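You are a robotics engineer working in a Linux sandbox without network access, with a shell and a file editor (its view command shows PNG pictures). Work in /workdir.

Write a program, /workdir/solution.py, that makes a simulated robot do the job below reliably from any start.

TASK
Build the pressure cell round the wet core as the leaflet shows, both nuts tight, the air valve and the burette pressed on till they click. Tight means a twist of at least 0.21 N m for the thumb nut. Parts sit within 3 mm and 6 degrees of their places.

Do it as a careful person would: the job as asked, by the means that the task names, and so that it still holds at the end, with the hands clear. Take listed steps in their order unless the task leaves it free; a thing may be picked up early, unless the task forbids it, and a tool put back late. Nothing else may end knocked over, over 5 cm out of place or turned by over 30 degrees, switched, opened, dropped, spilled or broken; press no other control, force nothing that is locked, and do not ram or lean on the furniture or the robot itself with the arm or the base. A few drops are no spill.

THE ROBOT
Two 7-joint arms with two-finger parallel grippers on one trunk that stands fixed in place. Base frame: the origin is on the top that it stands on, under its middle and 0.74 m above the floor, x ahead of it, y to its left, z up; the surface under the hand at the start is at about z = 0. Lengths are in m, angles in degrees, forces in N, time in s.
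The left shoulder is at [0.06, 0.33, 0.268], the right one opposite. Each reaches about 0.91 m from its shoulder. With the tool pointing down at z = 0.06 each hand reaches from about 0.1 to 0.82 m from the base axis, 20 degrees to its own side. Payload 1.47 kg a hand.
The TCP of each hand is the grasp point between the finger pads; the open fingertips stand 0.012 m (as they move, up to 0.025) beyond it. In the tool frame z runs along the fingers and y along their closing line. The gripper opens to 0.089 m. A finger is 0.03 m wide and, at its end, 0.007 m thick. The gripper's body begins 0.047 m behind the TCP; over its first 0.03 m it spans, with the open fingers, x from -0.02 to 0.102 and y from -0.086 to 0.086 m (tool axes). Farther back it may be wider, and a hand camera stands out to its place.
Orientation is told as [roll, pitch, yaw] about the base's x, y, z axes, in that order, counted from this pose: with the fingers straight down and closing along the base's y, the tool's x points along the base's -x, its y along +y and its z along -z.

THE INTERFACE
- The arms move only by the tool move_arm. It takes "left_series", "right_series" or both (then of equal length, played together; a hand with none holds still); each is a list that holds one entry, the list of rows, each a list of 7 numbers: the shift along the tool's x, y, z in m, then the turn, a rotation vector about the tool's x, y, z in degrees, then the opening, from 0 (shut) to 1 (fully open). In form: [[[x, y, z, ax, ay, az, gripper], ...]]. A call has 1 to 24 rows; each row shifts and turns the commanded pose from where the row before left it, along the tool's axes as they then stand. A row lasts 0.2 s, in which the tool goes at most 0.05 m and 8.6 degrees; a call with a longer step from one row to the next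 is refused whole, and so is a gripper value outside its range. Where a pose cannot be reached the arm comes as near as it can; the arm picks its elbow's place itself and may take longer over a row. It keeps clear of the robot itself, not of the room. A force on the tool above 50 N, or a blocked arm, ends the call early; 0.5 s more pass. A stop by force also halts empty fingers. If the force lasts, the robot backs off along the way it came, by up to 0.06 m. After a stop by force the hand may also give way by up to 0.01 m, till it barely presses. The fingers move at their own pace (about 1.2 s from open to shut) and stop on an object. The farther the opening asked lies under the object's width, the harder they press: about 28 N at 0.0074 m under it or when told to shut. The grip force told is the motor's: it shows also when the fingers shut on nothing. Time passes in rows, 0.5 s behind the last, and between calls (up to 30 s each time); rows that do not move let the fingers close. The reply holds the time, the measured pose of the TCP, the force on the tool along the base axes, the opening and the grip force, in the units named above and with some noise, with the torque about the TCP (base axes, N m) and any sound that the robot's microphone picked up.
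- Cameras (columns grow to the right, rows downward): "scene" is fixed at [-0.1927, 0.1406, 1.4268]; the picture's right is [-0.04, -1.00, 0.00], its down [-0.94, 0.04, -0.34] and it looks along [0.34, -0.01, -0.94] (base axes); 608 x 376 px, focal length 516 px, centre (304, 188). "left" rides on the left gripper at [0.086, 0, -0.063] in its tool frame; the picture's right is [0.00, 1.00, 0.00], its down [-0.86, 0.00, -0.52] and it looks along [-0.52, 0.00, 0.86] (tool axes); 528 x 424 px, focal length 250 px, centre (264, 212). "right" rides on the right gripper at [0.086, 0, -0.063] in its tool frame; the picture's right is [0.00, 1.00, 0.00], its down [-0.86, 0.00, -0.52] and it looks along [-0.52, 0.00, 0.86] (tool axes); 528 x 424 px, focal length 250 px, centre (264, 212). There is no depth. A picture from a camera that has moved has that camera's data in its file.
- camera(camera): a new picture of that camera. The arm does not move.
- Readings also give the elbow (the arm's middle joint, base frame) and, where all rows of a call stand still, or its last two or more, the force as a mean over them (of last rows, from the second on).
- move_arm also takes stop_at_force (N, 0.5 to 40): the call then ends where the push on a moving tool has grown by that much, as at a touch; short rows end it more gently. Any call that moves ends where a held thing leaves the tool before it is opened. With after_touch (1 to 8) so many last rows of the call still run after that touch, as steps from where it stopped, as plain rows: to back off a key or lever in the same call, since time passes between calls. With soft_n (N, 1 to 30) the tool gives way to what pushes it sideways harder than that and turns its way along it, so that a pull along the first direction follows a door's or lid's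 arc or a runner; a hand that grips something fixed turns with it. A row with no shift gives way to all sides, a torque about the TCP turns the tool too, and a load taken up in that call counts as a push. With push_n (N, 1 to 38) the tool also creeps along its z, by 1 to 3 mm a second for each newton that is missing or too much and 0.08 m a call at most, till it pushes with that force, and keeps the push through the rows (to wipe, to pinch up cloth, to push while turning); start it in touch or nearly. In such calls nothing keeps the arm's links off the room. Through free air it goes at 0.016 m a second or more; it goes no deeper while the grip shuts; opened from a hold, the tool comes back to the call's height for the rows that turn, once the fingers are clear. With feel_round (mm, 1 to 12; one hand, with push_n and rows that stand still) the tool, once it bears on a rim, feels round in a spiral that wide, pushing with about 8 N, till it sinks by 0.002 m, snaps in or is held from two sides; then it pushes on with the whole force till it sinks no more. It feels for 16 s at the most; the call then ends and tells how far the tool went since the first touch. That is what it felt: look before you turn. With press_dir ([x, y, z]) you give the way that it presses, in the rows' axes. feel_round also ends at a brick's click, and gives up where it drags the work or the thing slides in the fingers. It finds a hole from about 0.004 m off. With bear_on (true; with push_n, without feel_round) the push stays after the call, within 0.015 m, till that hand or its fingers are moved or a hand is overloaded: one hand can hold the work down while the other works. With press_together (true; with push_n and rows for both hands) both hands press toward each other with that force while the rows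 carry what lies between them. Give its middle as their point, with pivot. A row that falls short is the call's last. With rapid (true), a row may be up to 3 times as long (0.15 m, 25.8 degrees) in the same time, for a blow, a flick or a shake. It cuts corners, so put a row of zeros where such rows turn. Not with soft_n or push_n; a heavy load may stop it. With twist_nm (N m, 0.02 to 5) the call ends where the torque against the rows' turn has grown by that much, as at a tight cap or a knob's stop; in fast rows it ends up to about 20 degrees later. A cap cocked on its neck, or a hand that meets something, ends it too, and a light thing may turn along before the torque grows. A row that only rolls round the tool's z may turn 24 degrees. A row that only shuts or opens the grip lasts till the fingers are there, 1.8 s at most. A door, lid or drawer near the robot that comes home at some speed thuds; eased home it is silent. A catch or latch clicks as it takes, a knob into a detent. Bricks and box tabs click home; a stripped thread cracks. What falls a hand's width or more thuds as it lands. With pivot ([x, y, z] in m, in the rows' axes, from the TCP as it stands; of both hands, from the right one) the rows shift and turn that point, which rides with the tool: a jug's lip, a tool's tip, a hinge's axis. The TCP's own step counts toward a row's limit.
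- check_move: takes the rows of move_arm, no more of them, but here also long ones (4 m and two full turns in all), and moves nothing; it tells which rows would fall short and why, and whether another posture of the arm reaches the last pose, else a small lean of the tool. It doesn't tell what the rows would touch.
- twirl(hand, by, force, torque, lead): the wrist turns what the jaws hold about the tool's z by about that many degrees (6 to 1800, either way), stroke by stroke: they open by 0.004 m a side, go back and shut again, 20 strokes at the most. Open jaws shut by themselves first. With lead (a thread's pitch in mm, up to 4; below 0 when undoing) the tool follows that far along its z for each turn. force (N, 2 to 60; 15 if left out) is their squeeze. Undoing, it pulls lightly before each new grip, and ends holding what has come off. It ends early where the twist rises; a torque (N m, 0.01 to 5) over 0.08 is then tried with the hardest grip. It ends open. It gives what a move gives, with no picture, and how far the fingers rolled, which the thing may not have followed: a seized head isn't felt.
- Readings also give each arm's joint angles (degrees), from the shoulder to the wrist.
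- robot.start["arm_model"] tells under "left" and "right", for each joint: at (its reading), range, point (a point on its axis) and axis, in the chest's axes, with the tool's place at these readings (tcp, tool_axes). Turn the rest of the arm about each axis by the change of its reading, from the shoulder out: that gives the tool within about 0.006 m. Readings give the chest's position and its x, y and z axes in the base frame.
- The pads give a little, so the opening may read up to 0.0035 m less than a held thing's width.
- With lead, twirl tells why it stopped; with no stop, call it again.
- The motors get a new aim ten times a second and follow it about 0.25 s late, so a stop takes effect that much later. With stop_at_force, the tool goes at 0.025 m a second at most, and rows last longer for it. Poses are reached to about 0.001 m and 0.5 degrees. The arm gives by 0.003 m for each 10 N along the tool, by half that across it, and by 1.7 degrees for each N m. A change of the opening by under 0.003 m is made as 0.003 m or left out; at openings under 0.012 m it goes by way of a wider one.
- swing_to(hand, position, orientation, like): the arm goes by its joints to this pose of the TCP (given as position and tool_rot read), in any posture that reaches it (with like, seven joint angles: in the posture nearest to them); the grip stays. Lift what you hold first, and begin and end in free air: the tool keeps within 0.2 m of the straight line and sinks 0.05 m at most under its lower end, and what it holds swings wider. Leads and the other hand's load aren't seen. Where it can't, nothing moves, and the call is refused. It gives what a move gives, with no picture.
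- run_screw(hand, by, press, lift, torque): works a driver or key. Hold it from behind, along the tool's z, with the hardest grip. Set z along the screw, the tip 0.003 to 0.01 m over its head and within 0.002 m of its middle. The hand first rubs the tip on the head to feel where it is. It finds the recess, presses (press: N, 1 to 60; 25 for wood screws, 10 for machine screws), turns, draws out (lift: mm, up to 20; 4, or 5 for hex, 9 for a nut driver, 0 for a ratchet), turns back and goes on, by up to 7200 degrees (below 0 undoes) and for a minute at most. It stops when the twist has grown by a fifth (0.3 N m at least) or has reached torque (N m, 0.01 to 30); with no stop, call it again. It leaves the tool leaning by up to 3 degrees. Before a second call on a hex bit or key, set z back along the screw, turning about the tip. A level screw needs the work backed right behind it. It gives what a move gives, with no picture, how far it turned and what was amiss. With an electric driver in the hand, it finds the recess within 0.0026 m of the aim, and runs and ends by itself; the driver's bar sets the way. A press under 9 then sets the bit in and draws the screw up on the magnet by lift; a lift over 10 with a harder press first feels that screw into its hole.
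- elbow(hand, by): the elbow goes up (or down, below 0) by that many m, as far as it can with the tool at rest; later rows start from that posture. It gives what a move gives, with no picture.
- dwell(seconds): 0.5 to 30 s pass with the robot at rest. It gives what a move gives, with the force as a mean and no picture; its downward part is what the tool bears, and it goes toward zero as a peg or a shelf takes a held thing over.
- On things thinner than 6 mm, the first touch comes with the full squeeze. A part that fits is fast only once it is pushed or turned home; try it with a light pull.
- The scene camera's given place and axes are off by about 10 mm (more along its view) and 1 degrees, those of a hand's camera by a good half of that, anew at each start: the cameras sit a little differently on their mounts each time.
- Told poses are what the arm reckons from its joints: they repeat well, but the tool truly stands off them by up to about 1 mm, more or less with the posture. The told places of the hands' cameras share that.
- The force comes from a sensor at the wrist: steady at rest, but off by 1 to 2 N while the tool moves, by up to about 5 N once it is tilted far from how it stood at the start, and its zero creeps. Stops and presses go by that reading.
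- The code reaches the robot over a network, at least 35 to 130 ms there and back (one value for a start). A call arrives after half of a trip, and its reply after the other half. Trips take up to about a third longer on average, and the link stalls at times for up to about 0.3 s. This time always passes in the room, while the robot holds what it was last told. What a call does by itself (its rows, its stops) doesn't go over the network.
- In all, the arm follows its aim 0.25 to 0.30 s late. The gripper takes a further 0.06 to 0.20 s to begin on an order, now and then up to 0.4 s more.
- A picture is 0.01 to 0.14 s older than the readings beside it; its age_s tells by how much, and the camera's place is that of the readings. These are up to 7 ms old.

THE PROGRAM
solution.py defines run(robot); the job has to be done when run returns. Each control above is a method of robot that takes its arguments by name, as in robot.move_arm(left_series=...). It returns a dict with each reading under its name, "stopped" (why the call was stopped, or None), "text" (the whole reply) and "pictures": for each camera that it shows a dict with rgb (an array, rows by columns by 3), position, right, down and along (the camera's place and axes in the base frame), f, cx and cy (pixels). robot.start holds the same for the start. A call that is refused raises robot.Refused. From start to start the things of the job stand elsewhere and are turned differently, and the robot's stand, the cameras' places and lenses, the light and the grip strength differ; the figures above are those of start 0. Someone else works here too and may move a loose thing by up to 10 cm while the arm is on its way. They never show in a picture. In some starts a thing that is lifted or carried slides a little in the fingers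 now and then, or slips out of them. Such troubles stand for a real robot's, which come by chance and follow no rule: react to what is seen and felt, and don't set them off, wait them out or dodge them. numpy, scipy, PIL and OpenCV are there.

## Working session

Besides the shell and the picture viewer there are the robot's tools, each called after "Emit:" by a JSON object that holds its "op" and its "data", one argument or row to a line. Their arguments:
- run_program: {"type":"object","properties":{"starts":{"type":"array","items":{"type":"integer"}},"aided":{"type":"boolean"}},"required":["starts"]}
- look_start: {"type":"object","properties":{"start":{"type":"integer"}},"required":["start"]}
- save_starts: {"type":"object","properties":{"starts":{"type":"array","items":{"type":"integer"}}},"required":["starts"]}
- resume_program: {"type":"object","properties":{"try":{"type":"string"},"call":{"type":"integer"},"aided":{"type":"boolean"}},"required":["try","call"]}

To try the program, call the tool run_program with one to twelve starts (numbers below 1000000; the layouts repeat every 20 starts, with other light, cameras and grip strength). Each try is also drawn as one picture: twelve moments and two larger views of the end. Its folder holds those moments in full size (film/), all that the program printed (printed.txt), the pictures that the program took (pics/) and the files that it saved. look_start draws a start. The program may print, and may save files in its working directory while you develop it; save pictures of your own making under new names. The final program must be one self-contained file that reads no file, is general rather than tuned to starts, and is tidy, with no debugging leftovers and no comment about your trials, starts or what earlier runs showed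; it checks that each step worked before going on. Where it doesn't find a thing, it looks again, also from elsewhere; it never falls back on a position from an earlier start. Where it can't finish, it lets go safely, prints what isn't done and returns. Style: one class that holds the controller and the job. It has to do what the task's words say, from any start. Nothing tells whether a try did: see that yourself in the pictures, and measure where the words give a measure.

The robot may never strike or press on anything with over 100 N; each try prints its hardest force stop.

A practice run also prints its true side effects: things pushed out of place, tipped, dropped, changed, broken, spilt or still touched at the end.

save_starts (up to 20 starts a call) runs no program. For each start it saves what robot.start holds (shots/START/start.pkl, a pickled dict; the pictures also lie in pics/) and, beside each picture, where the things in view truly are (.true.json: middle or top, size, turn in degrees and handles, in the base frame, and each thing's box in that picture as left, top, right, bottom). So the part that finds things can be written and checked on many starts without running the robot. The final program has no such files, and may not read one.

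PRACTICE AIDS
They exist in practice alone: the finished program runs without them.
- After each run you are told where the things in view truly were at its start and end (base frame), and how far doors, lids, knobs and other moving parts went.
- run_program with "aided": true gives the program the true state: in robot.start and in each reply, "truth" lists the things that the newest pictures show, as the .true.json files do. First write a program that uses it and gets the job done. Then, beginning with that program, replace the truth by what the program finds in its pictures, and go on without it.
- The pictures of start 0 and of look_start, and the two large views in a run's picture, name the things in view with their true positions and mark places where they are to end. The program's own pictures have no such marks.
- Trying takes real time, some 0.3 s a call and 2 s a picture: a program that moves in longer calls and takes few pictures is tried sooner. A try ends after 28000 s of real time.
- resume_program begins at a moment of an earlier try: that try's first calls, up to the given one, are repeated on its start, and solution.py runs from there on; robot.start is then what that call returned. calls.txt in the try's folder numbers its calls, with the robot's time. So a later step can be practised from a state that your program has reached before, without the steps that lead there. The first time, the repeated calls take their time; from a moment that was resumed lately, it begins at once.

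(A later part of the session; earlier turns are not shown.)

```bash
cd /workdir; sed -n 182,300p runs/066_start1003/trace.txt | cut -c1-190; echo ======; sed -n 196,300p runs/066_start1007/trace.txt | cut -c1-190
```

```text
     DROP spacer 0.04
     > release (right,None) t=265 #192 w=610
     lose (spacer,P[0.3841 0.1471 0.3574]/0) = None
   > find_parts (right,(spacer,spacer)) t=268 #194 w=616
     search ['spacer'] 0 (0,None) 
     search ['spacer'] 0 (0,None) askew
     search ['spacer'] 0 (0,None) askew
     search ['spacer'] 1 (0.432,P[0.5159 0.0145 0.01  ]/90) 
     search ['spacer'] 1 (0.4659,P[0.5064 0.02   0.006 ]/41) askew
     search ['spacer'] 1 (0.1188,P[0.4412 0.1787 0.0569]/83) askew
     search ['spacer'] 2 (0.4598,P[0.5116 0.0117 0.01  ]/90) 
     search ['spacer'] 2 (0,None) askew
     search ['spacer'] 2 (0.1328,P[0.4637 0.1159 0.165 ]/83) askew
     search ['spacer'] 3 (0.4663,P[0.515  0.0142 0.01  ]/90) 
     search ['spacer'] 3 (0.4978,P[0.5139 0.0123 0.0088]/81) askew
     search ['spacer'] 3 (0.1319,P[0.3792 0.1463 0.1001]/82) askew
   plan (spacer,P[0.3803 0.1466 0.108 ]/0,0) = (right,S(0,45,0),[ 54  20   0 104 -51  66 116])
   > pick (right,spacer,S(0,45,0),[ 54  20   0 104 -51  66 116]) t=292 #201 w=681
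     > approach (right,spacer,S(0,45,0),[ 54  20   0 104 -51  66 116]) t=292 #201 w=681
       measure (spacer,(view63)) P[0.5133 0.0153 0.01  ]/90 0.7381
       measure (spacer,(view63,view64)) P[0.5139 0.0143 0.01  ]/90 0.6206
       #208 move_arm {'stop_at_force': 8} [0.5023, 0.0217, 0.0302] [0.0, 45.1, 147.9] w 0.0343 F [-0.2, 0.4, 1.2] M [0.01, 0.09, -0.01] {}
       measure (spacer,(view64,view65)) P[0.519  0.0136 0.01  ]/90 0.4921
       #210 move_arm {'stop_at_force': 8} [0.5062, 0.0204, 0.0306] [0.1, 45.1, 154.6] w 0.0343 F [-0.8, 1.4, 1.3] M [-0.04, 0.08, -0.03] {}
     < approach True
     measure (spacer,(view66)) P[0.5194 0.0142 0.01  ]/90 0.5439
   < pick True
   > deliver (right,spacer,P[0.3803 0.1466 0.108 ]/0) t=319 #213 w=725
     > insert (right,spacer,P[0.3803 0.1466 0.108 ]/0) t=323 #216 w=735
       load view67 shift [0.58 0.01 0.64] turn [-0.   0.9  0. ]
       load view68 shift [0.05 0.   0.  ] turn [-0. -0.  0.]
       base fit [-0.34 -0.62 -0.37] 0.21 share 0.76
       settle (right,P[0.3802 0.1248 0.1444]/46) = P[-0.0001  0.0006 -0.0002]/0
       #223 move_arm {'stop_at_force': 4} [0.3808, 0.125, 0.1423] [3.4, -45.8, 87.6] w 0.0199 F [0.2, -0.3, 0.2] M [0.03, 0.04, -0.02] {'stopped': 'stopped in row 5 (right hand): the force o
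       proud 19.9 side [0.53 0.16]
       proud 19.9 side [0.53 0.16]
       proud 19.9 side [0.53 0.16]
       settle (right,P[0.3812 0.1248 0.1444]/46) = P[-0.      0.0006  0.0007]/0
       #228 move_arm {'stop_at_force': 4} [0.3824, 0.1249, 0.1417] [3.1, -46.0, 87.8] w 0.0199 F [0.3, 0.2, 0.2] M [-0.04, 0.0, -0.07] {'stopped': 'stopped in row 5 (right hand): the force o
       proud 19.4 side [2.19 0.11]
       proud 19.4 side [2.19 0.11]
       proud 19.4 side [2.19 0.11]
       settle (right,P[0.3807 0.1257 0.1444]/46) = P[ 0.0003  0.0001 -0.0002]/0
       #233 move_arm {'stop_at_force': 4} [0.3807, 0.1264, 0.142] [3.1, -46.1, 87.9] w 0.0199 F [0.2, 0.7, 0.6] M [-0.09, 0.02, -0.04] {'stopped': 'stopped in row 5 (right hand): the force o
       proud 19.8 side [0.45 1.63]
       proud 19.8 side [0.45 1.63]
       proud 19.8 side [0.45 1.63]
       settle (right,P[0.3797 0.1257 0.1444]/46) = P[-0.0003  0.0002  0.0002]/0
       #238 move_arm {'stop_at_force': 4} [0.3802, 0.1254, 0.1423] [3.1, -46.0, 87.8] w 0.0199 F [0.0, -0.4, 0.5] M [0.02, 0.02, -0.05] {'stopped': 'stopped in row 5 (right hand): the force 
       proud 20.0 side [-0.01  0.61]
       proud 20.0 side [-0.01  0.61]
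       proud 20.0 side [-0.01  0.61]
       settle (right,P[0.3792 0.1248 0.1444]/46) = P[-0.0007 -0.0001  0.0007]/0
       #243 move_arm {'stop_at_force': 4} [0.3794, 0.1251, 0.142] [3.1, -46.3, 87.9] w 0.0199 F [-0.4, 0.3, 0.0] M [-0.02, 0.0, -0.07] {'stopped': 'stopped in row 5 (right hand): the force o
       proud 19.8 side [-0.84  0.38]
       proud 19.8 side [-0.84  0.38]
       proud 19.8 side [-0.84  0.38]
       settle (right,P[0.3797 0.124  0.1444]/46) = P[-0.0004 -0.0002 -0.0003]/0
       #248 move_arm {'stop_at_force': 4} [0.3799, 0.1241, 0.1421] [3.3, -46.2, 87.8] w 0.0199 F [-0.3, 0.2, 0.0] M [-0.01, 0.0, -0.06] {'stopped': 'stopped in row 5 (right hand): the force 
       proud 19.9 side [-0.4  -0.64]
       proud 19.9 side [-0.4  -0.64]
       proud 19.9 side [-0.4  -0.64]
       settle (right,P[0.3807 0.124  0.1444]/46) = P[ 0.0002 -0.0003 -0.    ]/0
       #253 move_arm {'stop_at_force': 4} [0.3818, 0.1241, 0.1421] [3.4, -45.8, 87.6] w 0.0199 F [0.0, 0.0, 0.6] M [-0.02, 0.03, -0.04] {'stopped': 'stopped in row 5 (right hand): the force 
       proud 19.7 side [ 1.53 -0.74]
       proud 19.7 side [ 1.53 -0.74]
       proud 19.7 side [ 1.53 -0.74]
       proud 21.6 side [ 0.49 -1.84]
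       load view69 shift [ 0.01 -0.    0.  ] turn [-0. -0. -0.]
       base fit [-0.39 -0.54 -0.43] 0.19 share 0.78
       settle (right,P[0.3802 0.1249 0.1443]/46) = P[-0.0001  0.0001 -0.0001]/0
       #259 move_arm {'stop_at_force': 4} [0.3809, 0.1252, 0.1422] [3.4, -45.8, 87.7] w 0.0199 F [0.0, 0.2, 0.3] M [0.0, 0.03, -0.04] {'stopped': 'stopped in row 5 (right hand): the force on
       proud 19.9 side [0.65 0.26]
       proud 19.9 side [0.65 0.26]
       proud 19.9 side [0.65 0.26]
       settle (right,P[0.3812 0.1249 0.1443]/46) = P[-0.0002 -0.0002  0.    ]/0
       #264 move_arm {'stop_at_force': 4} [0.3819, 0.1254, 0.142] [3.3, -45.9, 87.6] w 0.0199 F [0.8, 1.0, 0.9] M [0.0, 0.01, -0.06] {'stopped': 'stopped in row 6 (right hand): the force on 
       proud 19.7 side [1.73 0.49]
       proud 19.7 side [1.73 0.49]
       proud 19.7 side [1.73 0.49]
       settle (right,P[0.3807 0.1258 0.1443]/46) = P[ 0.0002  0.0001 -0.0003]/0
       #269 move_arm {'stop_at_force': 4} [0.3811, 0.1254, 0.1422] [3.4, -45.8, 87.7] w 0.0199 F [-0.3, 0.1, 0.3] M [-0.02, 0.0, -0.06] {'stopped': 'stopped in row 5 (right hand): the force 
       proud 19.9 side [0.85 0.46]
       proud 19.9 side [0.85 0.46]
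       proud 19.9 side [0.85 0.46]
       settle (right,P[0.3797 0.1258 0.1443]/46) = P[-0.0005  0.0011  0.0002]/0
       #274 move_arm {'stop_at_force': 4} [0.379, 0.1268, 0.1422] [3.5, -45.9, 87.7] w 0.0199 F [-1.0, 1.7, 0.1] M [-0.01, 0.01, -0.05] {'stopped': 'stopped in row 5 (right hand): the force 
       proud 19.9 side [-1.3   1.89]
       proud 19.9 side [-1.3   1.89]
       proud 19.9 side [-1.3   1.89]
       settle (right,P[0.3792 0.1249 0.1443]/46) = P[-0.0004  0.0002  0.    ]/0
       #279 move_arm {'stop_at_force': 4} [0.3798, 0.1251, 0.1422] [3.4, -45.8, 87.6] w 0.0199 F [-0.2, 0.4, 0.3] M [-0.04, -0.01, -0.07] {'stopped': 'stopped in row 5 (right hand): the forc
       proud 19.9 side [-0.42  0.16]
       proud 19.9 side [-0.42  0.16]
       proud 19.9 side [-0.42  0.16]
       settle (right,P[0.3797 0.1241 0.1443]/46) = P[-0.0009  0.0003  0.0007]/0
       #284 move_arm {'stop_at_force': 4} [0.3796, 0.1244, 0.1422] [3.1, -46.1, 88.0] w 0.0199 F [-0.2, 0.0, 0.5] M [-0.03, 0.01, -0.05] {'stopped': 'stopped in row 5 (right hand): the force
       proud 20.0 side [-0.63 -0.47]
       proud 20.0 side [-0.63 -0.47]
       proud 20.0 side [-0.63 -0.47]
       settle (right,P[0.3807 0.1241 0.1443]/46) = P[-0.0005  0.0007  0.0008]/0
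       #289 move_arm {'stop_at_force': 4} [0.3811, 0.1241, 0.1421] [3.1, -46.1, 87.9] w 0.0199 F [-0.5, -0.1, 0.4] M [-0.01, -0.03, -0.09] {'stopped': 'stopped in row 5 (right hand): the for
       proud 19.9 side [ 0.91 -0.77]
       proud 19.9 side [ 0.91 -0.77]
       proud 19.9 side [ 0.91 -0.77]
       settle (right,P[0.3821 0.1249 0.1443]/46) = P[ 0.      0.0011 -0.0003]/0
       #294 move_arm {'stop_at_force': 4} [0.3834, 0.1253, 0.1412] [3.0, -46.4, 88.0] w 0.0199 F [0.5, 0.7, 1.0] M [-0.01, -0.02, -0.1] {'stopped': 'stopped in row 6 (right hand): the force 
       proud 19.1 side [3.22 0.51]
       proud 19.1 side [3.22 0.51]
       proud 19.1 side [3.22 0.51]
       settle (right,P[0.3818 0.126  0.1443]/46) = P[ 0.0003  0.0004 -0.0006]/0
       #299 move_arm {'stop_at_force': 4} [0.3828, 0.1261, 0.1414] [3.2, -46.3, 87.8] w 0.0199 F [0.1, 0.8, 0.3] M [-0.03, -0.03, -0.11] {'stopped': 'stopped in row 6 (right hand): the force
       proud 19.3 side [2.6  1.29]
       proud 19.3 side [2.6  1.29]
       proud 19.3 side [2.6  1.29]
       settle (right,P[0.381  0.1267 0.1443]/46) = P[-0.0005  0.0006  0.0005]/0
       #304 move_arm {'stop_at_force': 4} [0.3809, 0.128, 0.1239] [3.2, -45.6, 87.8] w 0.0199 F [-0.4, 1.3, 0.8] M [-0.05, 0.02, -0.05] {'stopped': 'stopped in row 17 (right hand): the force
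       proud 1.5 side [0.7  3.01]
       proud 1.5 side [0.7  3.01]
======
     DROP spacer 0.0
     > release (left,None) t=290 #206 w=635
     lose (spacer,P[0.3819 0.147  0.318 ]/0) = None
   > find_parts (left,(spacer,spacer)) t=293 #208 w=639
     search ['spacer'] 0 (0,None) 
     search ['spacer'] 0 (0,None) askew
     search ['spacer'] 0 (0,None) askew
     search ['spacer'] 1 (0.4035,P[0.3053 0.1961 0.01  ]/90) 
     search ['spacer'] 1 (0.4568,P[0.5255 0.0274 0.039 ]/75) askew
     search ['spacer'] 1 (0.3087,P[0.3441 0.1681 0.0678]/53) askew
     search ['spacer'] 2 (0.2305,P[0.291  0.6559 0.01  ]/90) 
     search ['spacer'] 2 (0.3911,P[0.281  0.5627 0.0505]/48) askew
     search ['spacer'] 2 (0.2277,P[0.3911 0.1425 0.125 ]/69) askew
     search ['spacer'] 3 (0.1181,P[0.2842 0.6321 0.01  ]/90) 
     search ['spacer'] 3 (0.2824,P[0.1217 0.3792 0.0423]/49) askew
     search ['spacer'] 3 (0.2277,P[0.3911 0.1425 0.125 ]/69) askew
   plan (spacer,P[0.3803 0.1465 0.108 ]/0,0) = (left,S(w0.02,low0.002,45,30,0),[-92 -35   0 159  10 106 118])
   > pick (left,spacer,S(w0.02,low0.002,45,30,0),[-92 -35   0 159  10 106 118]) t=317 #216 w=698
     > approach (left,spacer,S(w0.02,low0.002,45,30,0),[-92 -35   0 159  10 106 118]) t=317 #216 w=698
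       REFUSED swing_to {'hand': 'left', 'position': [0.1, 0.39, 0.2], 'orientation': [-49.95, 13.49, 25.22], 'like': [-91.58, -34.91, 0.0, 159.19, 10.16, 106.06, 118.16]} it found no way th
       REFUSED swing_to {'hand': 'left', 'position': [0.1, 0.39, 0.2], 'orientation': [-49.95, 13.49, 25.22], 'like': [-91.58, -34.91, 0.0, 159.19, 10.16, 106.06, 118.16]} it found no way th
       REFUSED swing_to {'hand': 'left', 'position': [0.1, 0.39, 0.2], 'orientation': [-49.95, 13.49, 25.22], 'like': [-91.58, -34.91, 0.0, 159.19, 10.16, 106.06, 118.16]} it found no way th
       FAILED travel (left,[-92 -35   0 159  10 106 118],P[0.1037 0.394  0.197 ]/51)
     < approach False
   < pick False
   > find_parts (left,(spacer,spacer)) t=328 #217 w=710
   plan (spacer,P[0.3803 0.1465 0.108 ]/0,15) = (left,S(w0.02,low0.002,225,-30,0),[-92 -35   0 159  10 106 -62])
   > pick (left,spacer,S(w0.02,low0.002,225,-30,0),[-92 -35   0 159  10 106 -62]) t=328 #217 w=711
     > approach (left,spacer,S(w0.02,low0.002,225,-30,0),[-92 -35   0 159  10 106 -62]) t=328 #217 w=711
       REFUSED swing_to {'hand': 'left', 'position': [0.1, 0.39, 0.2], 'orientation': [49.95, -13.49, -154.78], 'like': [-91.56, -34.86, 0.0, 159.18, 10.18, 106.02, -61.83]} it found no way 
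       REFUSED swing_to {'hand': 'left', 'position': [0.1, 0.39, 0.2], 'orientation': [49.95, -13.49, -154.78], 'like': [-91.56, -34.86, 0.0, 159.18, 10.18, 106.02, -61.83]} it found no way 
       REFUSED swing_to {'hand': 'left', 'position': [0.1, 0.39, 0.2], 'orientation': [49.95, -13.49, -154.78], 'like': [-91.56, -34.86, 0.0, 159.18, 10.18, 106.02, -61.83]} it found no way 
       FAILED travel (left,[-92 -35   0 159  10 106 -62],P[0.1037 0.394  0.197 ]/51)
     < approach False
   < pick False
   > find_parts (left,(spacer,spacer)) t=332 #218 w=719
   plan (spacer,P[0.3803 0.1465 0.108 ]/0,30) = (left,S(w0.02,low0.002,45,45,0),[-78 -24   0 154   8 106 124])
   > pick (left,spacer,S(w0.02,low0.002,45,45,0),[-78 -24   0 154   8 106 124]) t=332 #218 w=720
     > approach (left,spacer,S(w0.02,low0.002,45,45,0),[-78 -24   0 154   8 106 124]) t=332 #218 w=720
       REFUSED swing_to {'hand': 'left', 'position': [0.11, 0.4, 0.2], 'orientation': [-53.84, 22.78, 12.81], 'like': [-78.38, -24.09, 0.0, 154.41, 7.54, 106.28, 124.32]} it found no way the
       FAILED travel (left,[-78 -24   0 154   8 106 124],P[0.1086 0.3984 0.197 ]/57)
     < approach False
   < pick False
   > find_parts (left,(spacer,spacer)) t=336 #219 w=728
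   plan (spacer,P[0.3803 0.1465 0.108 ]/0,45) = (left,S(w0.02,low0.002,225,-45,0),[-78 -24   0 154   8 106 -56])
   > pick (left,spacer,S(w0.02,low0.002,225,-45,0),[-78 -24   0 154   8 106 -56]) t=336 #219 w=729
     > approach (left,spacer,S(w0.02,low0.002,225,-45,0),[-78 -24   0 154   8 106 -56]) t=336 #219 w=729
       REFUSED swing_to {'hand': 'left', 'position': [0.11, 0.4, 0.2], 'orientation': [53.84, -22.78, -167.19], 'like': [-78.36, -24.05, 0.0, 154.41, 7.55, 106.25, -55.67]} it found no way t
       REFUSED swing_to {'hand': 'left', 'position': [0.11, 0.4, 0.2], 'orientation': [53.84, -22.78, -167.19], 'like': [-78.36, -24.05, 0.0, 154.41, 7.55, 106.25, -55.67]} it found no way t
       REFUSED swing_to {'hand': 'left', 'position': [0.11, 0.4, 0.2], 'orientation': [53.84, -22.78, -167.19], 'like': [-78.36, -24.05, 0.0, 154.41, 7.55, 106.25, -55.67]} it found no way t
       FAILED travel (left,[-78 -24   0 154   8 106 -56],P[0.1086 0.3984 0.197 ]/57)
     < approach False
   < pick False
   > find_parts (left,(spacer,spacer)) t=340 #220 w=735
   plan (spacer,P[0.3803 0.1465 0.108 ]/0,60) = None
   lose (spacer,P[0.1217 0.3792 0.0423]/49) = None
   > find_parts (left,(spacer,spacer)) t=340 #220 w=736
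     search ['spacer'] 0 (0,None) 
     search ['spacer'] 0 (0,None) askew
     search ['spacer'] 0 (0,None) askew
     search ['spacer'] 1 (0.2744,P[-0.205  -0.1769  0.01  ]/90) 
     search ['spacer'] 1 (0.2229,P[-0.1924 -0.0807  0.0208]/15) askew
     search ['spacer'] 1 (0,None) askew
     REFUSED swing_to {'hand': 'left', 'position': [-0.26, -0.09, 0.18], 'orientation': [0.14, -9.15, -57.37], 'like': [130.43, 12.58, 0.0, 110.52, -10.77, 54.82, -100.87]} it found no way t
     FAILED travel (left,[ 130   13    0  111  -11   55 -101],P[-0.2617 -0.0931  0.1791]/9)
     REFUSED swing_to {'hand': 'left', 'position': [-0.24, -0.04, 0.23], 'orientation': [0.14, -9.15, -77.37], 'like': [131.83, -2.26, 0.0, 121.62, -9.1, 55.74, -120.72]} it found no way the
     REFUSED swing_to {'hand': 'left', 'position': [-0.24, -0.04, 0.23], 'orientation': [0.14, -9.15, -77.37], 'like': [131.83, -2.26, 0.0, 121.62, -9.1, 55.74, -120.72]} it found no way the
     REFUSED swing_to {'hand': 'left', 'position': [-0.24, -0.04, 0.23], 'orientation': [0.14, -9.15, -77.37], 'like': [131.83, -2.26, 0.0, 121.62, -9.1, 55.74, -120.72]} it found no way the
     FAILED travel (left,[ 132   -2    0  122   -9   56 -121],P[-0.2379 -0.0411  0.225 ]/9)
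     FAILED look_at (left,arr,0.3,-57.59,25)
     search ['spacer'] 2 (0.2596,P[ 0.1079 -0.4766  0.01  ]/90) 
     search ['spacer'] 2 (0.487,P[ 0.0371 -0.0349  0.0246]/74) askew
     search ['spacer'] 2 (0,None) askew
     search ['spacer'] 3 (0.2232,P[-0.1989 -0.1673  0.01  ]/90) 
     search ['spacer'] 3 (0.3446,P[-0.1081  0.2362  0.0083]/32) askew
     search ['spacer'] 3 (0,None) askew
   plan (spacer,P[0.3803 0.1465 0.108 ]/0,0) = (left,S(w0.02,low0.002,75,-30,0),[160 -27   0 147  -4  89  63])
   > pick (left,spacer,S(w0.02,low0.002,75,-30,0),[160 -27   0 147  -4  89  63]) t=383 #239 w=822
     > approach (left,spacer,S(w0.02,low0.002,75,-30,0),[160 -27   0 147  -4  89  63]) t=383 #239 w=822
       lose (spacer,P[-0.1081  0.2362  0.0083]/32) = None
     < approach False
   < pick False
   > find_parts (left,(spacer,spacer)) t=399 #245 w=842
     search ['spacer'] 1 (0.2818,P[0.3731 0.4387 0.01  ]/90) 
     search ['spacer'] 1 (0.2907,P[0.3833 0.4439 0.0041]/90) askew
     search ['spacer'] 1 (0.06439,P[0.3762 0.2017 0.0642]/69) askew
     search ['spacer'] 2 (0.1782,P[0.3592 0.7095 0.01  ]/90) 
     search ['spacer'] 2 (0.388,P[0.3639 0.7179 0.0036]/46) askew
     search ['spacer'] 2 (0.1155,P[0.3768 0.1731 0.0737]/45) askew
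     search ['spacer'] 3 (0.1517,P[-0.1746  0.1849  0.01  ]/90) 
     search ['spacer'] 3 (0.3244,P[0.6038 0.7945 0.0503]/39) askew
     search ['spacer'] 3 (0.1155,P[0.3768 0.1731 0.0737]/45) askew
     search ['spacer'] 4 (0.1517,P[-0.1746  0.1849  0.01  ]/90) 
     search ['spacer'] 4 (0.2065,P[ 0.6962  0.7899 -0.0018]/43) askew
     search ['spacer'] 4 (0.1155,P[0.3768 0.1731 0.0737]/45) askew
     search ['spacer'] 5 (0.1595,P[0.9999 0.1506 0.01  ]/90) 
     search ['spacer'] 5 (0.2019,P[0.9499 0.1276 0.0228]/47) askew
     search ['spacer'] 5 (0.1512,P[0.4369 0.1808 0.1501]/71) askew
     FAILED look_at (left,arr,0.3,167.2,25)
     FAILED look_at (right,arr,0.3,167.2,25)
     search ['spacer'] 5 (0.1595,P[0.9999 0.1506 0.01  ]/90) 
     search ['spacer'] 5 (0.2019,P[0.9499 0.1276 0.0228]/47) askew
     search ['spacer'] 5 (0.1512,P[0.4369 0.1808 0.1501]/71) askew
     FAILED look_at (left,arr,0.3,47.19,25)
     FAILED look_at (right,arr,0.3,47.19,25)
```

```bash
cd /workdir; sed -n 347,420p runs/066_start1004/trace.txt | cut -c1-170; cat src/t57.py; cat src/e_plan.py
```

```text
     DROP burette 0.04
     > release (left,None) t=520 #358 w=1128
     lose (burette,P[0.3404 0.1046 0.3434]/0) = None
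   > find_parts (left,(burette)) t=523 #360 w=1133
     search ['burette'] 0 (0,None) 
     search ['burette'] 0 (0,None) askew
     search ['burette'] 0 (0,None) askew
     search ['burette'] 1 (0.1929,P[0.2334 0.2009 0.013 ]/90) 
     search ['burette'] 1 (0.3961,P[0.2254 0.1897 0.0225]/45) askew
     search ['burette'] 1 (0.145,P[0.368  0.1736 0.0708]/39) askew
     search ['burette'] 2 (0.09827,P[0.3305 0.1842 0.013 ]/90) 
     search ['burette'] 2 (0.3125,P[0.3517 0.1027 0.0246]/10) askew
     search ['burette'] 2 (0.1021,P[0.3899 0.1726 0.1037]/48) askew
     search ['burette'] 3 (0.07052,P[0.3284 0.1855 0.013 ]/90) 
     search ['burette'] 3 (0.09893,P[ 0.308  -0.0531  0.0046]/46) askew
     search ['burette'] 3 (0.06859,P[0.3733 0.1449 0.0664]/12) askew
     search ['burette'] 4 (0.1121,P[0.333  0.1516 0.013 ]/90) 
     search ['burette'] 4 (0.1082,P[ 0.3117 -0.0227  0.0253]/43) askew
     search ['burette'] 4 (0.05709,P[0.3797 0.1572 0.0883]/15) askew
     search ['burette'] 5 (0.1887,P[0.4096 0.2294 0.013 ]/90) 
     search ['burette'] 5 (0.08675,P[ 0.2985 -0.0278  0.0241]/45) askew
     search ['burette'] 5 (0.1802,P[0.3741 0.1855 0.0617]/43) askew
     search ['burette'] 6 (0.2246,P[0.4078 0.2321 0.013 ]/90) 
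     search ['burette'] 6 (0.1662,P[0.3318 0.1061 0.0302]/4) askew
     search ['burette'] 6 (0.04612,P[0.3825 0.159  0.0871]/19) askew
     search ['burette'] 7 (0.2153,P[0.4091 0.2296 0.013 ]/90) 
     search ['burette'] 7 (0.2199,P[0.3643 0.0934 0.0335]/13) askew
     search ['burette'] 7 (0.05145,P[0.36   0.1877 0.064 ]/43) askew
     search ['burette'] 8 (0.05771,P[0.4092 0.2327 0.013 ]/90) 
     search ['burette'] 8 (0.2012,P[0.3697 0.0937 0.0347]/15) askew
     search ['burette'] 8 (0.0797,P[0.3603 0.1391 0.0475]/9) askew
     search ['burette'] 9 (0.0441,P[ 0.2889 -0.0489  0.013 ]/90) 
     search ['burette'] 9 (0.2012,P[0.3697 0.0937 0.0347]/15) askew
     search ['burette'] 9 (0.03556,P[0.3515 0.1651 0.0879]/4) askew
     search ['burette'] 10 (0.03108,P[0.4126 0.2357 0.013 ]/90) 
     search ['burette'] 10 (0.2248,P[0.3622 0.0935 0.0338]/12) askew
     search ['burette'] 10 (0.05993,P[0.3666 0.0987 0.0713]/14) askew
     search ['burette'] 11 (0.03108,P[0.4126 0.2357 0.013 ]/90) 
     search ['burette'] 11 (0.2549,P[0.3669 0.0916 0.0339]/15) askew
     search ['burette'] 11 (0.1449,P[0.4643 0.1758 0.0056]/46) askew
     search ['burette'] 11 (0.03108,P[0.4126 0.2357 0.013 ]/90) 
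     search ['burette'] 11 (0.2549,P[0.3669 0.0916 0.0339]/15) askew
     search ['burette'] 11 (0.1449,P[0.4643 0.1758 0.0056]/46) askew
     search ['burette'] 12 (0.03108,P[0.4126 0.2357 0.013 ]/90) 
     search ['burette'] 12 (0.2549,P[0.3669 0.0916 0.0339]/15) askew
     search ['burette'] 12 (0.1449,P[0.4643 0.1758 0.0056]/46) askew
     search ['burette'] 12 (0.03108,P[0.4126 0.2357 0.013 ]/90) 
     search ['burette'] 12 (0.2549,P[0.3669 0.0916 0.0339]/15) askew
     search ['burette'] 12 (0.1449,P[0.4643 0.1758 0.0056]/46) askew
     search ['burette'] 12 (0.03108,P[0.4126 0.2357 0.013 ]/90) 
     search ['burette'] 12 (0.2549,P[0.3669 0.0916 0.0339]/15) askew
     search ['burette'] 12 (0.1449,P[0.4643 0.1758 0.0056]/46) askew
     search ['burette'] 12 (0.03108,P[0.4126 0.2357 0.013 ]/90) 
     search ['burette'] 12 (0.2549,P[0.3669 0.0916 0.0339]/15) askew
     search ['burette'] 12 (0.1449,P[0.4643 0.1758 0.0056]/46) askew
     search ['burette'] 13 (0.03108,P[0.4126 0.2357 0.013 ]/90) 
     search ['burette'] 13 (0.2549,P[0.3669 0.0916 0.0339]/15) askew
     search ['burette'] 13 (0.2131,P[0.4142 0.1481 0.0612]/43) askew
     search ['burette'] 13 (0.03108,P[0.4126 0.2357 0.013 ]/90) 
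     search ['burette'] 13 (0.2549,P[0.3669 0.0916 0.0339]/15) askew
     search ['burette'] 13 (0.2131,P[0.4142 0.1481 0.0612]/43) askew
     search ['burette'] 13 (0.03108,P[0.4126 0.2357 0.013 ]/90) 
     search ['burette'] 13 (0.2549,P[0.3669 0.0916 0.0339]/15) askew
     search ['burette'] 13 (0.2131,P[0.4142 0.1481 0.0612]/43) askew
     search ['burette'] 13 (0.03108,P[0.4126 0.2357 0.013 ]/90) 
     search ['burette'] 13 (0.2549,P[0.3669 0.0916 0.0339]/15) askew
     search ['burette'] 13 (0.2131,P[0.4142 0.1481 0.0612]/43) askew
     search ['burette'] 14 (0.03108,P[0.4126 0.2357 0.013 ]/90) 
     search ['burette'] 14 (0.2549,P[0.3669 0.0916 0.0339]/15) askew
     search ['burette'] 14 (0.2131,P[0.4142 0.1481 0.0612]/43) askew
     search ['burette'] 14 (0.03108,P[0.4126 0.2357 0.013 ]/90) 
     search ['burette'] 14 (0.2549,P[0.3669 0.0916 0.0339]/15) askew
     search ['burette'] 14 (0.2131,P[0.4142 0.1481 0.0612]/43) askew
     search ['burette'] 14 (0.03108,P[0.4126 0.2357 0.013 ]/90) 
import sys,glob,os,cv2,numpy as np
# usage: t57.py rundir from to [step] -> sheet of pictures between calls
d=sys.argv[1];a,b=int(sys.argv[2]),int(sys.argv[3]);st=int(sys.argv[4]) if len(sys.argv)>4 else 1
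L=[l.split() for l in open(d+'/calls.txt') if l[0].isdigit()]
cams=[int(l[0]) for l in L if l[3]=='camera']
pics=[p for p in sorted(glob.glob(d+'/pics/*.png')) if not os.path.basename(p).startswith('000')]
assert len(pics)==len(cams),(len(pics),len(cams))
ims=[]
for c,p in [(c,p) for c,p in zip(cams,pics) if a<=c<=b][::st]:
    im=cv2.resize(cv2.imread(p),(220,177),interpolation=cv2.INTER_AREA)
    cv2.putText(im,str(c)+p.split('_')[-1][0],(3,16),0,0.6,(0,255,255),2);ims.append(im)
while len(ims)%7: ims.append(0*ims[0])
cv2.imwrite(os.environ.get('OUT','/workdir/v/m.png'),np.vstack([np.hstack(ims[i:i+7]) for i in range(0,len(ims),7)]))
print(len(ims))

    # ------------------------------------------------------------ planning

    @staticmethod
    def stance(frame):
        """1 for a part that stands upright, 0 for one that lies and -1 for one that is upside down."""
        return round(frame[2, 2])

    def on_edge(self, part):
        return part.kind in SHALLOW and self.stance(part.pose) == 0

    def styles(self, part):
        """Ways to take a part, with what each costs."""
        hold, stance = part.kind.hold, self.stance(part.pose)
        if self.on_edge(part):
            return {Style(TOPPLE._replace(low=TOPPLE.low - abs(tilt) / 3000, wall=face * side * TOPPLE.wall),
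                          180 + 90 * side, tilt): abs(tilt) / 40 for tilt in range(-30, 31, 15)
                    for side in (1, -1) for face in ((1,) if part.kind is COLLAR else (1, -1))}
        if stance < 0 and part.kind is COLLAR:
            return {Style(COLLAR_FROM_BELOW, yaw, tilt, 0.011 * np.sign(tilt)): abs(tilt - 45) / 100
                    for yaw in YAWS for tilt in (35, 45, 55, -35)}
        hold = hold._replace(final=not part.askew)
        deep = hold._replace(low=0.002)
        if stance == 0:
            ways = [(deep, 0, 0)]
            if part.kind is VALVE:
                ways += [(deep._replace(pinch=0.013, final=False), 0, 0.1), (VALVE_BY_ENDS, 90, 0.3),
                         (VALVE_BY_ENDS._replace(low=0.0085), 90, 0.5)]
            return {Style(each, yaw + turn, tilt): cost + abs(tilt - 38) / 200
                    for each, yaw, cost in ways for turn in (0, 180) for tilt in range(-50, 51, 5)}
        hold = hold if stance == 1 else deep
        leaning = deep._replace(final=False) if part.kind in SHALLOW else hold
        ways = [(hold, 0, 0)] + [(hold, 0, aside) for aside in (0.009, -0.009) if not hold.wall]
        ways += [(leaning, tilt, 0) for tilt in (15, -15, 30, -30, 45, -45) if not hold.wall or abs(tilt) < 45]
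        return {Style(each, yaw, tilt, aside): abs(tilt) / 40 + 70 * abs(aside)
                for yaw in YAWS for each, tilt, aside in ways}

    def grasp_pose(self, part, style):
        """The tool pose that takes a part in this style."""
        (hold, yaw, tilt, aside), stance = style, self.stance(part.pose)
        depth = {1: hold.pinch, 0: part.shape[0].half[0], -1: height(part.shape) - hold.pinch}[stance] - hold.low
        cos, sin = np.cos(np.radians(tilt)), abs(np.sin(np.radians(tilt)))
        if not (aside or hold.wall):
            aside = np.sign(tilt) * np.clip(0.015 - depth / (cos + sin), 0, 0.011)
        along = self.fingertip(hold.width) - (depth - (0.015 - np.sign(tilt) * aside) * sin) / cos
        bearing, lean = heading(part.pose[:, 2]), incline(part.pose) - 90 * (1 - stance)
        level = pose(*(part.pose @ pose(z=hold.pinch))[:3, 3], bearing, lean) @ pose(yaw=-bearing * abs(stance))
        return level @ pose(yaw=yaw, pitch=tilt) @ DOWN @ pose(aside, -hold.wall, -along)

    def grasp(self, tool, part):
        """A part's pose in the tool's frame. One that is upside down is spun so that it lies down under the tool."""
        result = inverse(tool) @ part.pose
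        return result @ pose(yaw=heading(result[2])) if self.stance(part.pose) < 0 else result

    @staticmethod
    def above(tool, hold):
        """The pose over a tool pose from which the arm may swing with a part."""
        return pose(z=max(0.195 + hold.low - tool[2, 3], 0.08)) @ tool

    def rate(self, hand, tools, part, hold, opening):
        """For tool poses at the work: a merit up to 2, or -inf where they won't do, and the posture above."""
        alive, gaps, strain = np.arange(len(tools)), np.full(len(tools), 0.025), np.zeros(len(tools))
        stages = [[pose(z=z) @ tool for tool in tools] for z in (0.001, 0.025, 0.06)]
        postures, seeds = np.zeros((len(tools), 7)), None
        for goals in np.array(stages + [[self.above(tool, hold) for tool in tools]]):
            joints = postures[alive] = self.postures(hand, goals[alive], seeds)
            gaps[alive] = np.minimum(gaps[alive], self.clearance(hand, joints, opening, None, [part], planning=True))
            beyond = np.c_[55 - joints[:, 3], joints[:, 3] - 160, abs(joints[:, 6]) - 150, 20 - abs(joints[:, 5])]
            strain[alive] = np.fmax(strain[alive], np.maximum(beyond, 0).sum(1))
            alive = np.flatnonzero(gaps > 0.001)
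            seeds = postures[alive]
        effort = abs(np.nan_to_num(postures) - self.joints(hand)).max(1) / 2000
        return np.where(gaps > 0.001, 1 + gaps / 0.025 - strain / 100 - effort, -np.inf), postures

    def placings(self, hand, part, hold, grasp, goals):
        """(merit, goal, posture above it) for the goals at which a hand can set a part down, the best first."""
        tools = pose(z=0.003 if hold.wall else 0) @ goals @ inverse(grasp)
        usable = tools[:, 2, 2] < -0.4
        if not usable.any():
            return []
        merits, postures = self.rate(hand, tools[usable], part, hold, hold.wide - 0.005)
        return sorted((row for row in zip(merits, goals[usable], postures) if row[0] > 0), key=first, reverse=True)

    def destinations(self, part, seat):
        """Yields sets of poses for a part, the better sets first.

        They are at its seat, if one is given, upright at clear spots, lying there so that it can be stood up next,
        and lying anyhow.
        """
        yaws = () if seat is None else (0, 180) if part.kind is HEAD else YAWS
        yield np.reshape([seat @ pose(yaw=yaw) for yaw in yaws], (-1, 4, 4))
        inside = CELL * cv2.distanceTransform(np.pad(self.table, 1).astype(np.uint8), cv2.DIST_L2, 3)[1:-1, 1:-1]
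        merit = np.minimum(np.minimum(self.distance(GROUND, self.bodies([part])), inside - 0.05), 0.08)
        merit -= 0.15 * length(GROUND - self.base[:3, 3])
        for arm in self.arms.values():
            merit -= np.maximum(0.28 - length(GROUND - arm.shoulder * [1, 1, 0]), 0)
        spots = []
        for _ in range(3):
            spots.append(GROUND.reshape(-1, 3)[merit.argmax()])
            merit[length(GROUND - spots[-1]) < 0.1] = -np.inf
        yield np.array([pose(*spot, yaw) for spot in spots for yaw in YAWS])
        if self.stance(part.pose) < 1:
            goals = np.array([pose(*spot, yaw) @ self.laid(part.kind) for spot in spots for yaw in YAWS])
            lying = [SimpleNamespace(**dict(vars(part), pose=goal)) for goal in goals]
            style = min(self.styles(lying[0]).items(), key=itemgetter(1))[0]
            tools = [self.grasp_pose(each, style) for each in lying]
            yield goals[np.max([self.rate(hand, tools, part, style.hold, style.hold.wide)[0] for hand in HANDS], 0) > 0]
            yield goals

    def plan(self, part, seat, shunned):
        """The hand and style to take a part with, so that it can be set down too, and the posture over it; or None."""
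        costs, options = self.styles(part), []
        for hand, hold in product(HANDS, {style.hold for style in costs}):
            styles = [style for style in costs if style.hold == hold and (hand, style) not in shunned]
            tools = [self.grasp_pose(part, style) for style in styles]
            if styles:
                merits, postures = self.rate(hand, tools, part, hold, hold.wide)
                options += [(merit - costs[style] - 0.1 * self.arms[hand].parked, hand, style, tool, posture)
                            for merit, style, tool, posture in zip(merits, styles, tools, postures) if merit > -np.inf]
        options.sort(key=first, reverse=True)
        if options and self.on_edge(part):
            return itemgetter(1, 2, 4)(options[0])
        round_about = self.stance(part.pose) and part.kind is not HEAD
        for detour, goals in enumerate(self.destinations(part, seat)):
            best, known = (-np.inf,), {}
            for merit, hand, style, tool, posture in options:
                key = hand, style._replace(yaw=0) if round_about else style
                if (detour or style.hold.final) and merit + 1.9 > best[0] and key not in known:
                    known[key] = self.placings(hand, part, style.hold, self.grasp(tool, part), goals)
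                    if known[key]:
                        best = max(best, (merit + known[key][0][0], hand, style, posture), key=first)
            if best[0] > -np.inf:
                return best[1:]
        return None
```

```bash
cd /workdir/src; ls -t t*.py | head -3; cat t62.py | head -40; cat t5lib.py; cat f_see.py | sed -n 1,70p; nproc
```

```text
t70.py
t69.py
t68.py
from t59 import *
import glob
for far,near in (((221,223,225),(229,232)),((284,286,288,290,292,294),(305,308)),(None,(326,329)),(None,(643,646))):
    nut.pose=None
    if far: c.views=[V[k] for k in far];s,F,a=c.locate(nut)
    else: c.views=[V[k] for k in near[:2]];nut.fallen=False;s,F,a=c.locate(nut);nut.fallen=True
    nut.pose,nut.askew=F,a
    for i in (1,2): c.measure(nut,[V[k] for k in near[:i]],(7,5,3,2))
    print(near,c.rejudge(nut,[V[k] for k in near]),desc(nut.pose),'again',c.rejudge(nut,[V[k] for k in near]),flush=True)
n=bad=0
for d in sorted(glob.glob('/workdir/runs/*/pics.pkl'))[::-1][:45]:
    try: c,W=loadp(d.split('/')[-2])
    except Exception as e: continue
    for i in range(len(W)-3):
        if [v.ctx.split('/')[-1] for v in W[i:i+4]]==['approach']*3+['pick'] and i+4<len(W):
            held=[j for j,(nm,P,g,se) in enumerate(W[i+4].parts) if g is not None and nm=='thumb nut']
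            if not held: continue
            setto(c,W[i+1],W[i+2],False);p=c.parts[held[0]];p.askew=False
            if p.pose is None: continue
            was=incline(p.pose);r=c.rejudge(p,W[i:i+2]);n+=1;bad+=r
            if r: print(d,i,int(was),desc(p.pose),flush=True)
print(n,bad)
from dev import *
class B(CellBuilder):
    def survey(s,p): s.views+=s.pend.pop(0) if s.pend else [];s.map_table(s.views+[s.overview])
    def look_at(s,*a):
        if s.cal: s.views.append(s.cal.pop(0))
    def search(s,*a):
        r=CellBuilder.search(s,*a);s.sc.append(float(round(r[0],2)));return r
def room(s):
    c,V,TR=load(s if '_' in s else f'017_start{s}');c.__class__=B;c.pend=[[v for v in V if v.tag=='survey']];c.cal=[v for v in V if v.tag=='cal'];c.sc=[];c.reply=c.robot.start
    c.learn_room();return c,V,TR

    # ------------------------------------------------------------ pictures

    def table_hue(self, name, hues):
        """The hue in which a camera shows the table: the commonest green in its pictures so far."""
        self.greens[name] += np.histogram2d(*hues.T, GREENS)[0]
        choices = np.stack(np.meshgrid(*(edges[1:] - 0.005 for edges in GREENS), indexing="ij"), -1)
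        merits = cv2.GaussianBlur(self.greens[name], (0, 0), 1.5) * np.exp(-8 * choices.sum(-1))
        usual = choices.reshape(-1, 2)[merits.argmax()]
        for _ in range(2):
            near = hues[length(hues - usual) < 0.04]
            usual = np.median(near, 0) if len(near) > 5000 else usual
        return usual

    def paints(self, name, rgb):
        """The paints that each pixel of a camera's picture may show."""
        logs = np.log(cv2.GaussianBlur(rgb.astype(np.float32), (0, 0), 0.7) + 6)
        light, hue = logs[..., 1], logs[..., ::2] - logs[..., 1:2]
        hue -= self.table_hue(name, hue[light > 3.7])
        level, size = light, light.shape[::-1]
        for _ in range(2):
            weight = ((length(hue) < 0.06) & (abs(light - level) < 0.15)).astype(np.float32)
            small = cv2.resize(np.dstack([weight * light, weight]), None, fx=1 / 8, fy=1 / 8,
                               interpolation=cv2.INTER_AREA)
            sums = cv2.GaussianBlur(small, (0, 0), 2.5) + 0.02 * cv2.GaussianBlur(small, (0, 0), 12)
            sums += 1e-4 * small.mean((0, 1)) + 1e-9
            level = cv2.resize(sums[..., 0] / sums[..., 1], size)
        tones = np.dstack([light - level, hue])
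        result = np.where((length(hue) < 0.065) & (abs(tones[..., 0]) < 0.45), TABLE, ANY)
        for paint, *ranges in TONES:
            result |= paint * ((cv2.inRange(tones, *np.transpose(ranges)) > 0) & (result != TABLE))
        return result.astype(np.uint16)

    def make_view(self, name, picture):
        rgb = np.asarray(picture["rgb"], np.uint8)
        view = SimpleNamespace(name=name, rgb=rgb, frame=self.camera_pose(picture), f=picture["f"], fingers=[],
                               centre=np.array([picture["cx"], picture["cy"]]) - 0.5, paints=self.paints(name, rgb))
        if name in HANDS:
            view.frame = self.tool(name)
            view.fingers = [(view.frame, self.finger_shape(min(self.width(name), FULL_OPENING)))]
        balls = [self.arm_balls(hand, self.joints(hand)[None], FULL_OPENING) for hand in HANDS]
        view.balls = np.vstack([np.c_[middles[0], radii][:ARM_BALLS - 4 if hand == name else None]
                                for hand, (middles, radii) in zip(HANDS, balls)])
        return view

    def look(self, hand):
        self.views.append(self.make_view(hand, self.robot.camera(camera=hand)["pictures"][hand]))
        return self.views[-1]

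    def camera(self, view):
        return view.frame @ self.arms[view.name].mount if view.name in HANDS else view.frame

    def project(self, view, points):
        """Pixel places and depths of points."""
        camera = self.camera(view)
        local = (points - camera[:3, 3]) @ camera[:3, :3]
        depth = np.maximum(local[..., 2], 1e-3)
        return view.f * local[..., :2] / depth[..., None] + view.centre, depth

    @staticmethod
    def outline(shape, eye, pitch):
        """Points at this pitch, and their tangents, on the edges and flanks of a shape as an eye sees it."""
        points, tangents = [], []

        def line(a, b):
            count = int(length(b - a) / pitch)
            points.append(a + np.outer((np.arange(count) + 0.5) / max(count, 1), b - a))
            tangents.append(np.tile(b - a, (count, 1)))

        for middle, half, bore, _ in shape:
2
```

```bash
cd /workdir/src; cat t59.py | head -30; grep -n "def loadp" -A28 *.py | head -60; grep -n "def setto" -A14 *.py | head -30
```

```text
from dev import *
V=pickle.load(open('/tmp/V280.pkl','rb'));c=state(None,'off280.pkl')
nut=[p for p in c.parts if p.kind is NUT][0];nut.fallen=True
def desc(F): return 'mid%s axis%s'%(carry(F,np.array([[0,0,.008]]))[0].round(4),F[:3,2].round(2))
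def alts(c,part,views,verbose=False):
    mid=carry(part.pose,np.array([[0,0,height(part.shape)/2]]))[0];others=c.bodies([part]);out=[]
    for flip in (0,180):
        for yaw,lean in [(0,0)]+[(y,30) for y in range(0,360,60)]:
            F=part.pose@about(np.array([0,0,height(part.shape)/2]),pose(yaw=yaw,pitch=lean+flip))
            F,sh=c.fit(F,part.shape,views,[.003,.003,.003,.2,.2,.2],(9,7,5,3,2),others,pose(*mid))
            out.append((sh,flip,yaw,lean,F))
    return out
if __name__=='__main__':
  for far,near in (((221,223,225),(229,232,234)),((284,286,288,290,292,294),(305,308,310)),(None,(326,329,331)),(None,(643,646,648)),(0,(208,211,213))):
    nut.pose=None
    if far:
        c.views=[V[k] for k in far];s,F,a=c.locate(nut);print('located',round(s,2),desc(F),a)
    elif far is None:
        c.views=[V[k] for k in near[:2]];nut.fallen=False;s,F,a=c.locate(nut);nut.fallen=True;print('upright',round(s,2),desc(F))
    else: F,a=pose(0.2428,-0.042),False
    nut.pose,nut.askew=F,a
    for i in (1,2,3):
        vs=[V[k] for k in near[:i]][-2:];sh=c.measure(nut,vs,(7,5,3,2));t=time.time()
        both=c.fit(nut.pose,nut.shape,vs,np.zeros(6),(2,),c.bodies([nut]))[1]
        A=sorted(alts(c,nut,vs),key=first,reverse=True)
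        print(' ',near[i-1],'share %.2f both %.2f'%(sh,both),desc(nut.pose),'%.1fs'%(time.time()-t))
        for r in A[:2]+[[r for r in A if r[1]!=A[0][1]][0]]: print('       %.2f'%r[0],r[1:4],desc(r[4]))
dev.py:38:def loadp(run):
dev.py-39-    import glob
dev.py-40-    d=glob.glob(f'/workdir/runs/*{run}*')[-1] if not os.path.isdir(f'/workdir/runs/{run}') else f'/workdir/runs/{run}'
dev.py-41-    P=pickle.load(open(d+'/pics.pkl','rb'));s=int(d.split('start')[-1])%20
dev.py-42-    c=CellBuilder(SimpleNamespace(start=pickle.load(open(f'/workdir/shots/{s}/start.pkl','rb'))));V=[]
dev.py-43-    c.greens=dict.fromkeys(c.greens,0)
dev.py-44-    for p in P:
dev.py-45-        v=SimpleNamespace(**p);v.rgb=cv2.imdecode(p['jpg'],1);v.fingers=[(v.frame,c.finger_shape(min(v.width,FULL_OPENING)))];V.append(v)
dev.py-46-    return c,V
dev.py-47-def setto(c,v,state=None,paints=True):
dev.py-48-    st=state or v
dev.py-49-    c.arms[v.name].mount=v.mount if st.name!=v.name else st.mount;c.base=st.base;c.leaflet=st.leaflet
dev.py-50-    if paints and not hasattr(v,'paints'): v.paints=c.paints(v.name,v.rgb)
dev.py-51-    for p,(n,P,g,se) in zip(c.parts,st.parts): p.pose,p.grasp,p.seated=P,g,se
dev.py-52-def overlay(c,V,i,sc=2,crop=None,after=True):
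dev.py-53-    v=V[i];setto(c,v,V[min(i+after,len(V)-1)],False);B=[]
dev.py-54-    for p,(n,P,g,se) in zip(c.parts,v.parts):
dev.py-55-        if p.grasp is not None: B.insert(0,(v.frame@p.grasp,p.shape))
dev.py-56-        elif g is not None: B.insert(0,(v.frame@g,p.shape))
dev.py-57-        elif p.pose is not None: B.append((p.pose,p.shape))
dev.py-58-    if c.base is not None: B.append((c.base,BASE))
dev.py-59-    im=draw(c,v,B,sc) if B else cv2.resize(v.rgb,None,fx=sc,fy=sc)
dev.py-60-    if crop: im=np.ascontiguousarray(im[int(crop[1]*sc):int(crop[3]*sc),int(crop[0]*sc):int(crop[2]*sc)])
dev.py-61-    cv2.putText(im,f'{i} {v.name[0]} {v.ctx.split("/")[-1]}',(3,14),0,0.5,(255,255,0),1);return im
dev.py-62-def state(run,n):
dev.py-63-    st=pickle.load(open(f'/workdir/runs/{run}/state{n}.pkl' if run else n,'rb'));c=CellBuilder.__new__(CellBuilder)
dev.py-64-    parts=[SimpleNamespace(**dict(dict(fallen=False,askew=False,reach=None)|p,kind=K[p['kind']],shape=K[p['kind']].shape,hold=K[p['kind']].hold)) for p in st.pop('parts')]
dev.py-65-    vars(c).update(st,parts=parts,views=[]);return c
dev.py:47:def setto(c,v,state=None,paints=True):
dev.py-48-    st=state or v
dev.py-49-    c.arms[v.name].mount=v.mount if st.name!=v.name else st.mount;c.base=st.base;c.leaflet=st.leaflet
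dev.py-50-    if paints and not hasattr(v,'paints'): v.paints=c.paints(v.name,v.rgb)
dev.py-51-    for p,(n,P,g,se) in zip(c.parts,st.parts): p.pose,p.grasp,p.seated=P,g,se
dev.py-52-def overlay(c,V,i,sc=2,crop=None,after=True):
dev.py-53-    v=V[i];setto(c,v,V[min(i+after,len(V)-1)],False);B=[]
dev.py-54-    for p,(n,P,g,se) in zip(c.parts,v.parts):
dev.py-55-        if p.grasp is not None: B.insert(0,(v.frame@p.grasp,p.shape))
dev.py-56-        elif g is not None: B.insert(0,(v.frame@g,p.shape))
dev.py-57-        elif p.pose is not None: B.append((p.pose,p.shape))
dev.py-58-    if c.base is not None: B.append((c.base,BASE))
dev.py-59-    im=draw(c,v,B,sc) if B else cv2.resize(v.rgb,None,fx=sc,fy=sc)
dev.py-60-    if crop: im=np.ascontiguousarray(im[int(crop[1]*sc):int(crop[3]*sc),int(crop[0]*sc):int(crop[2]*sc)])
dev.py-61-    cv2.putText(im,f'{i} {v.name[0]} {v.ctx.split("/")[-1]}',(3,14),0,0.5,(255,255,0),1);return im
```

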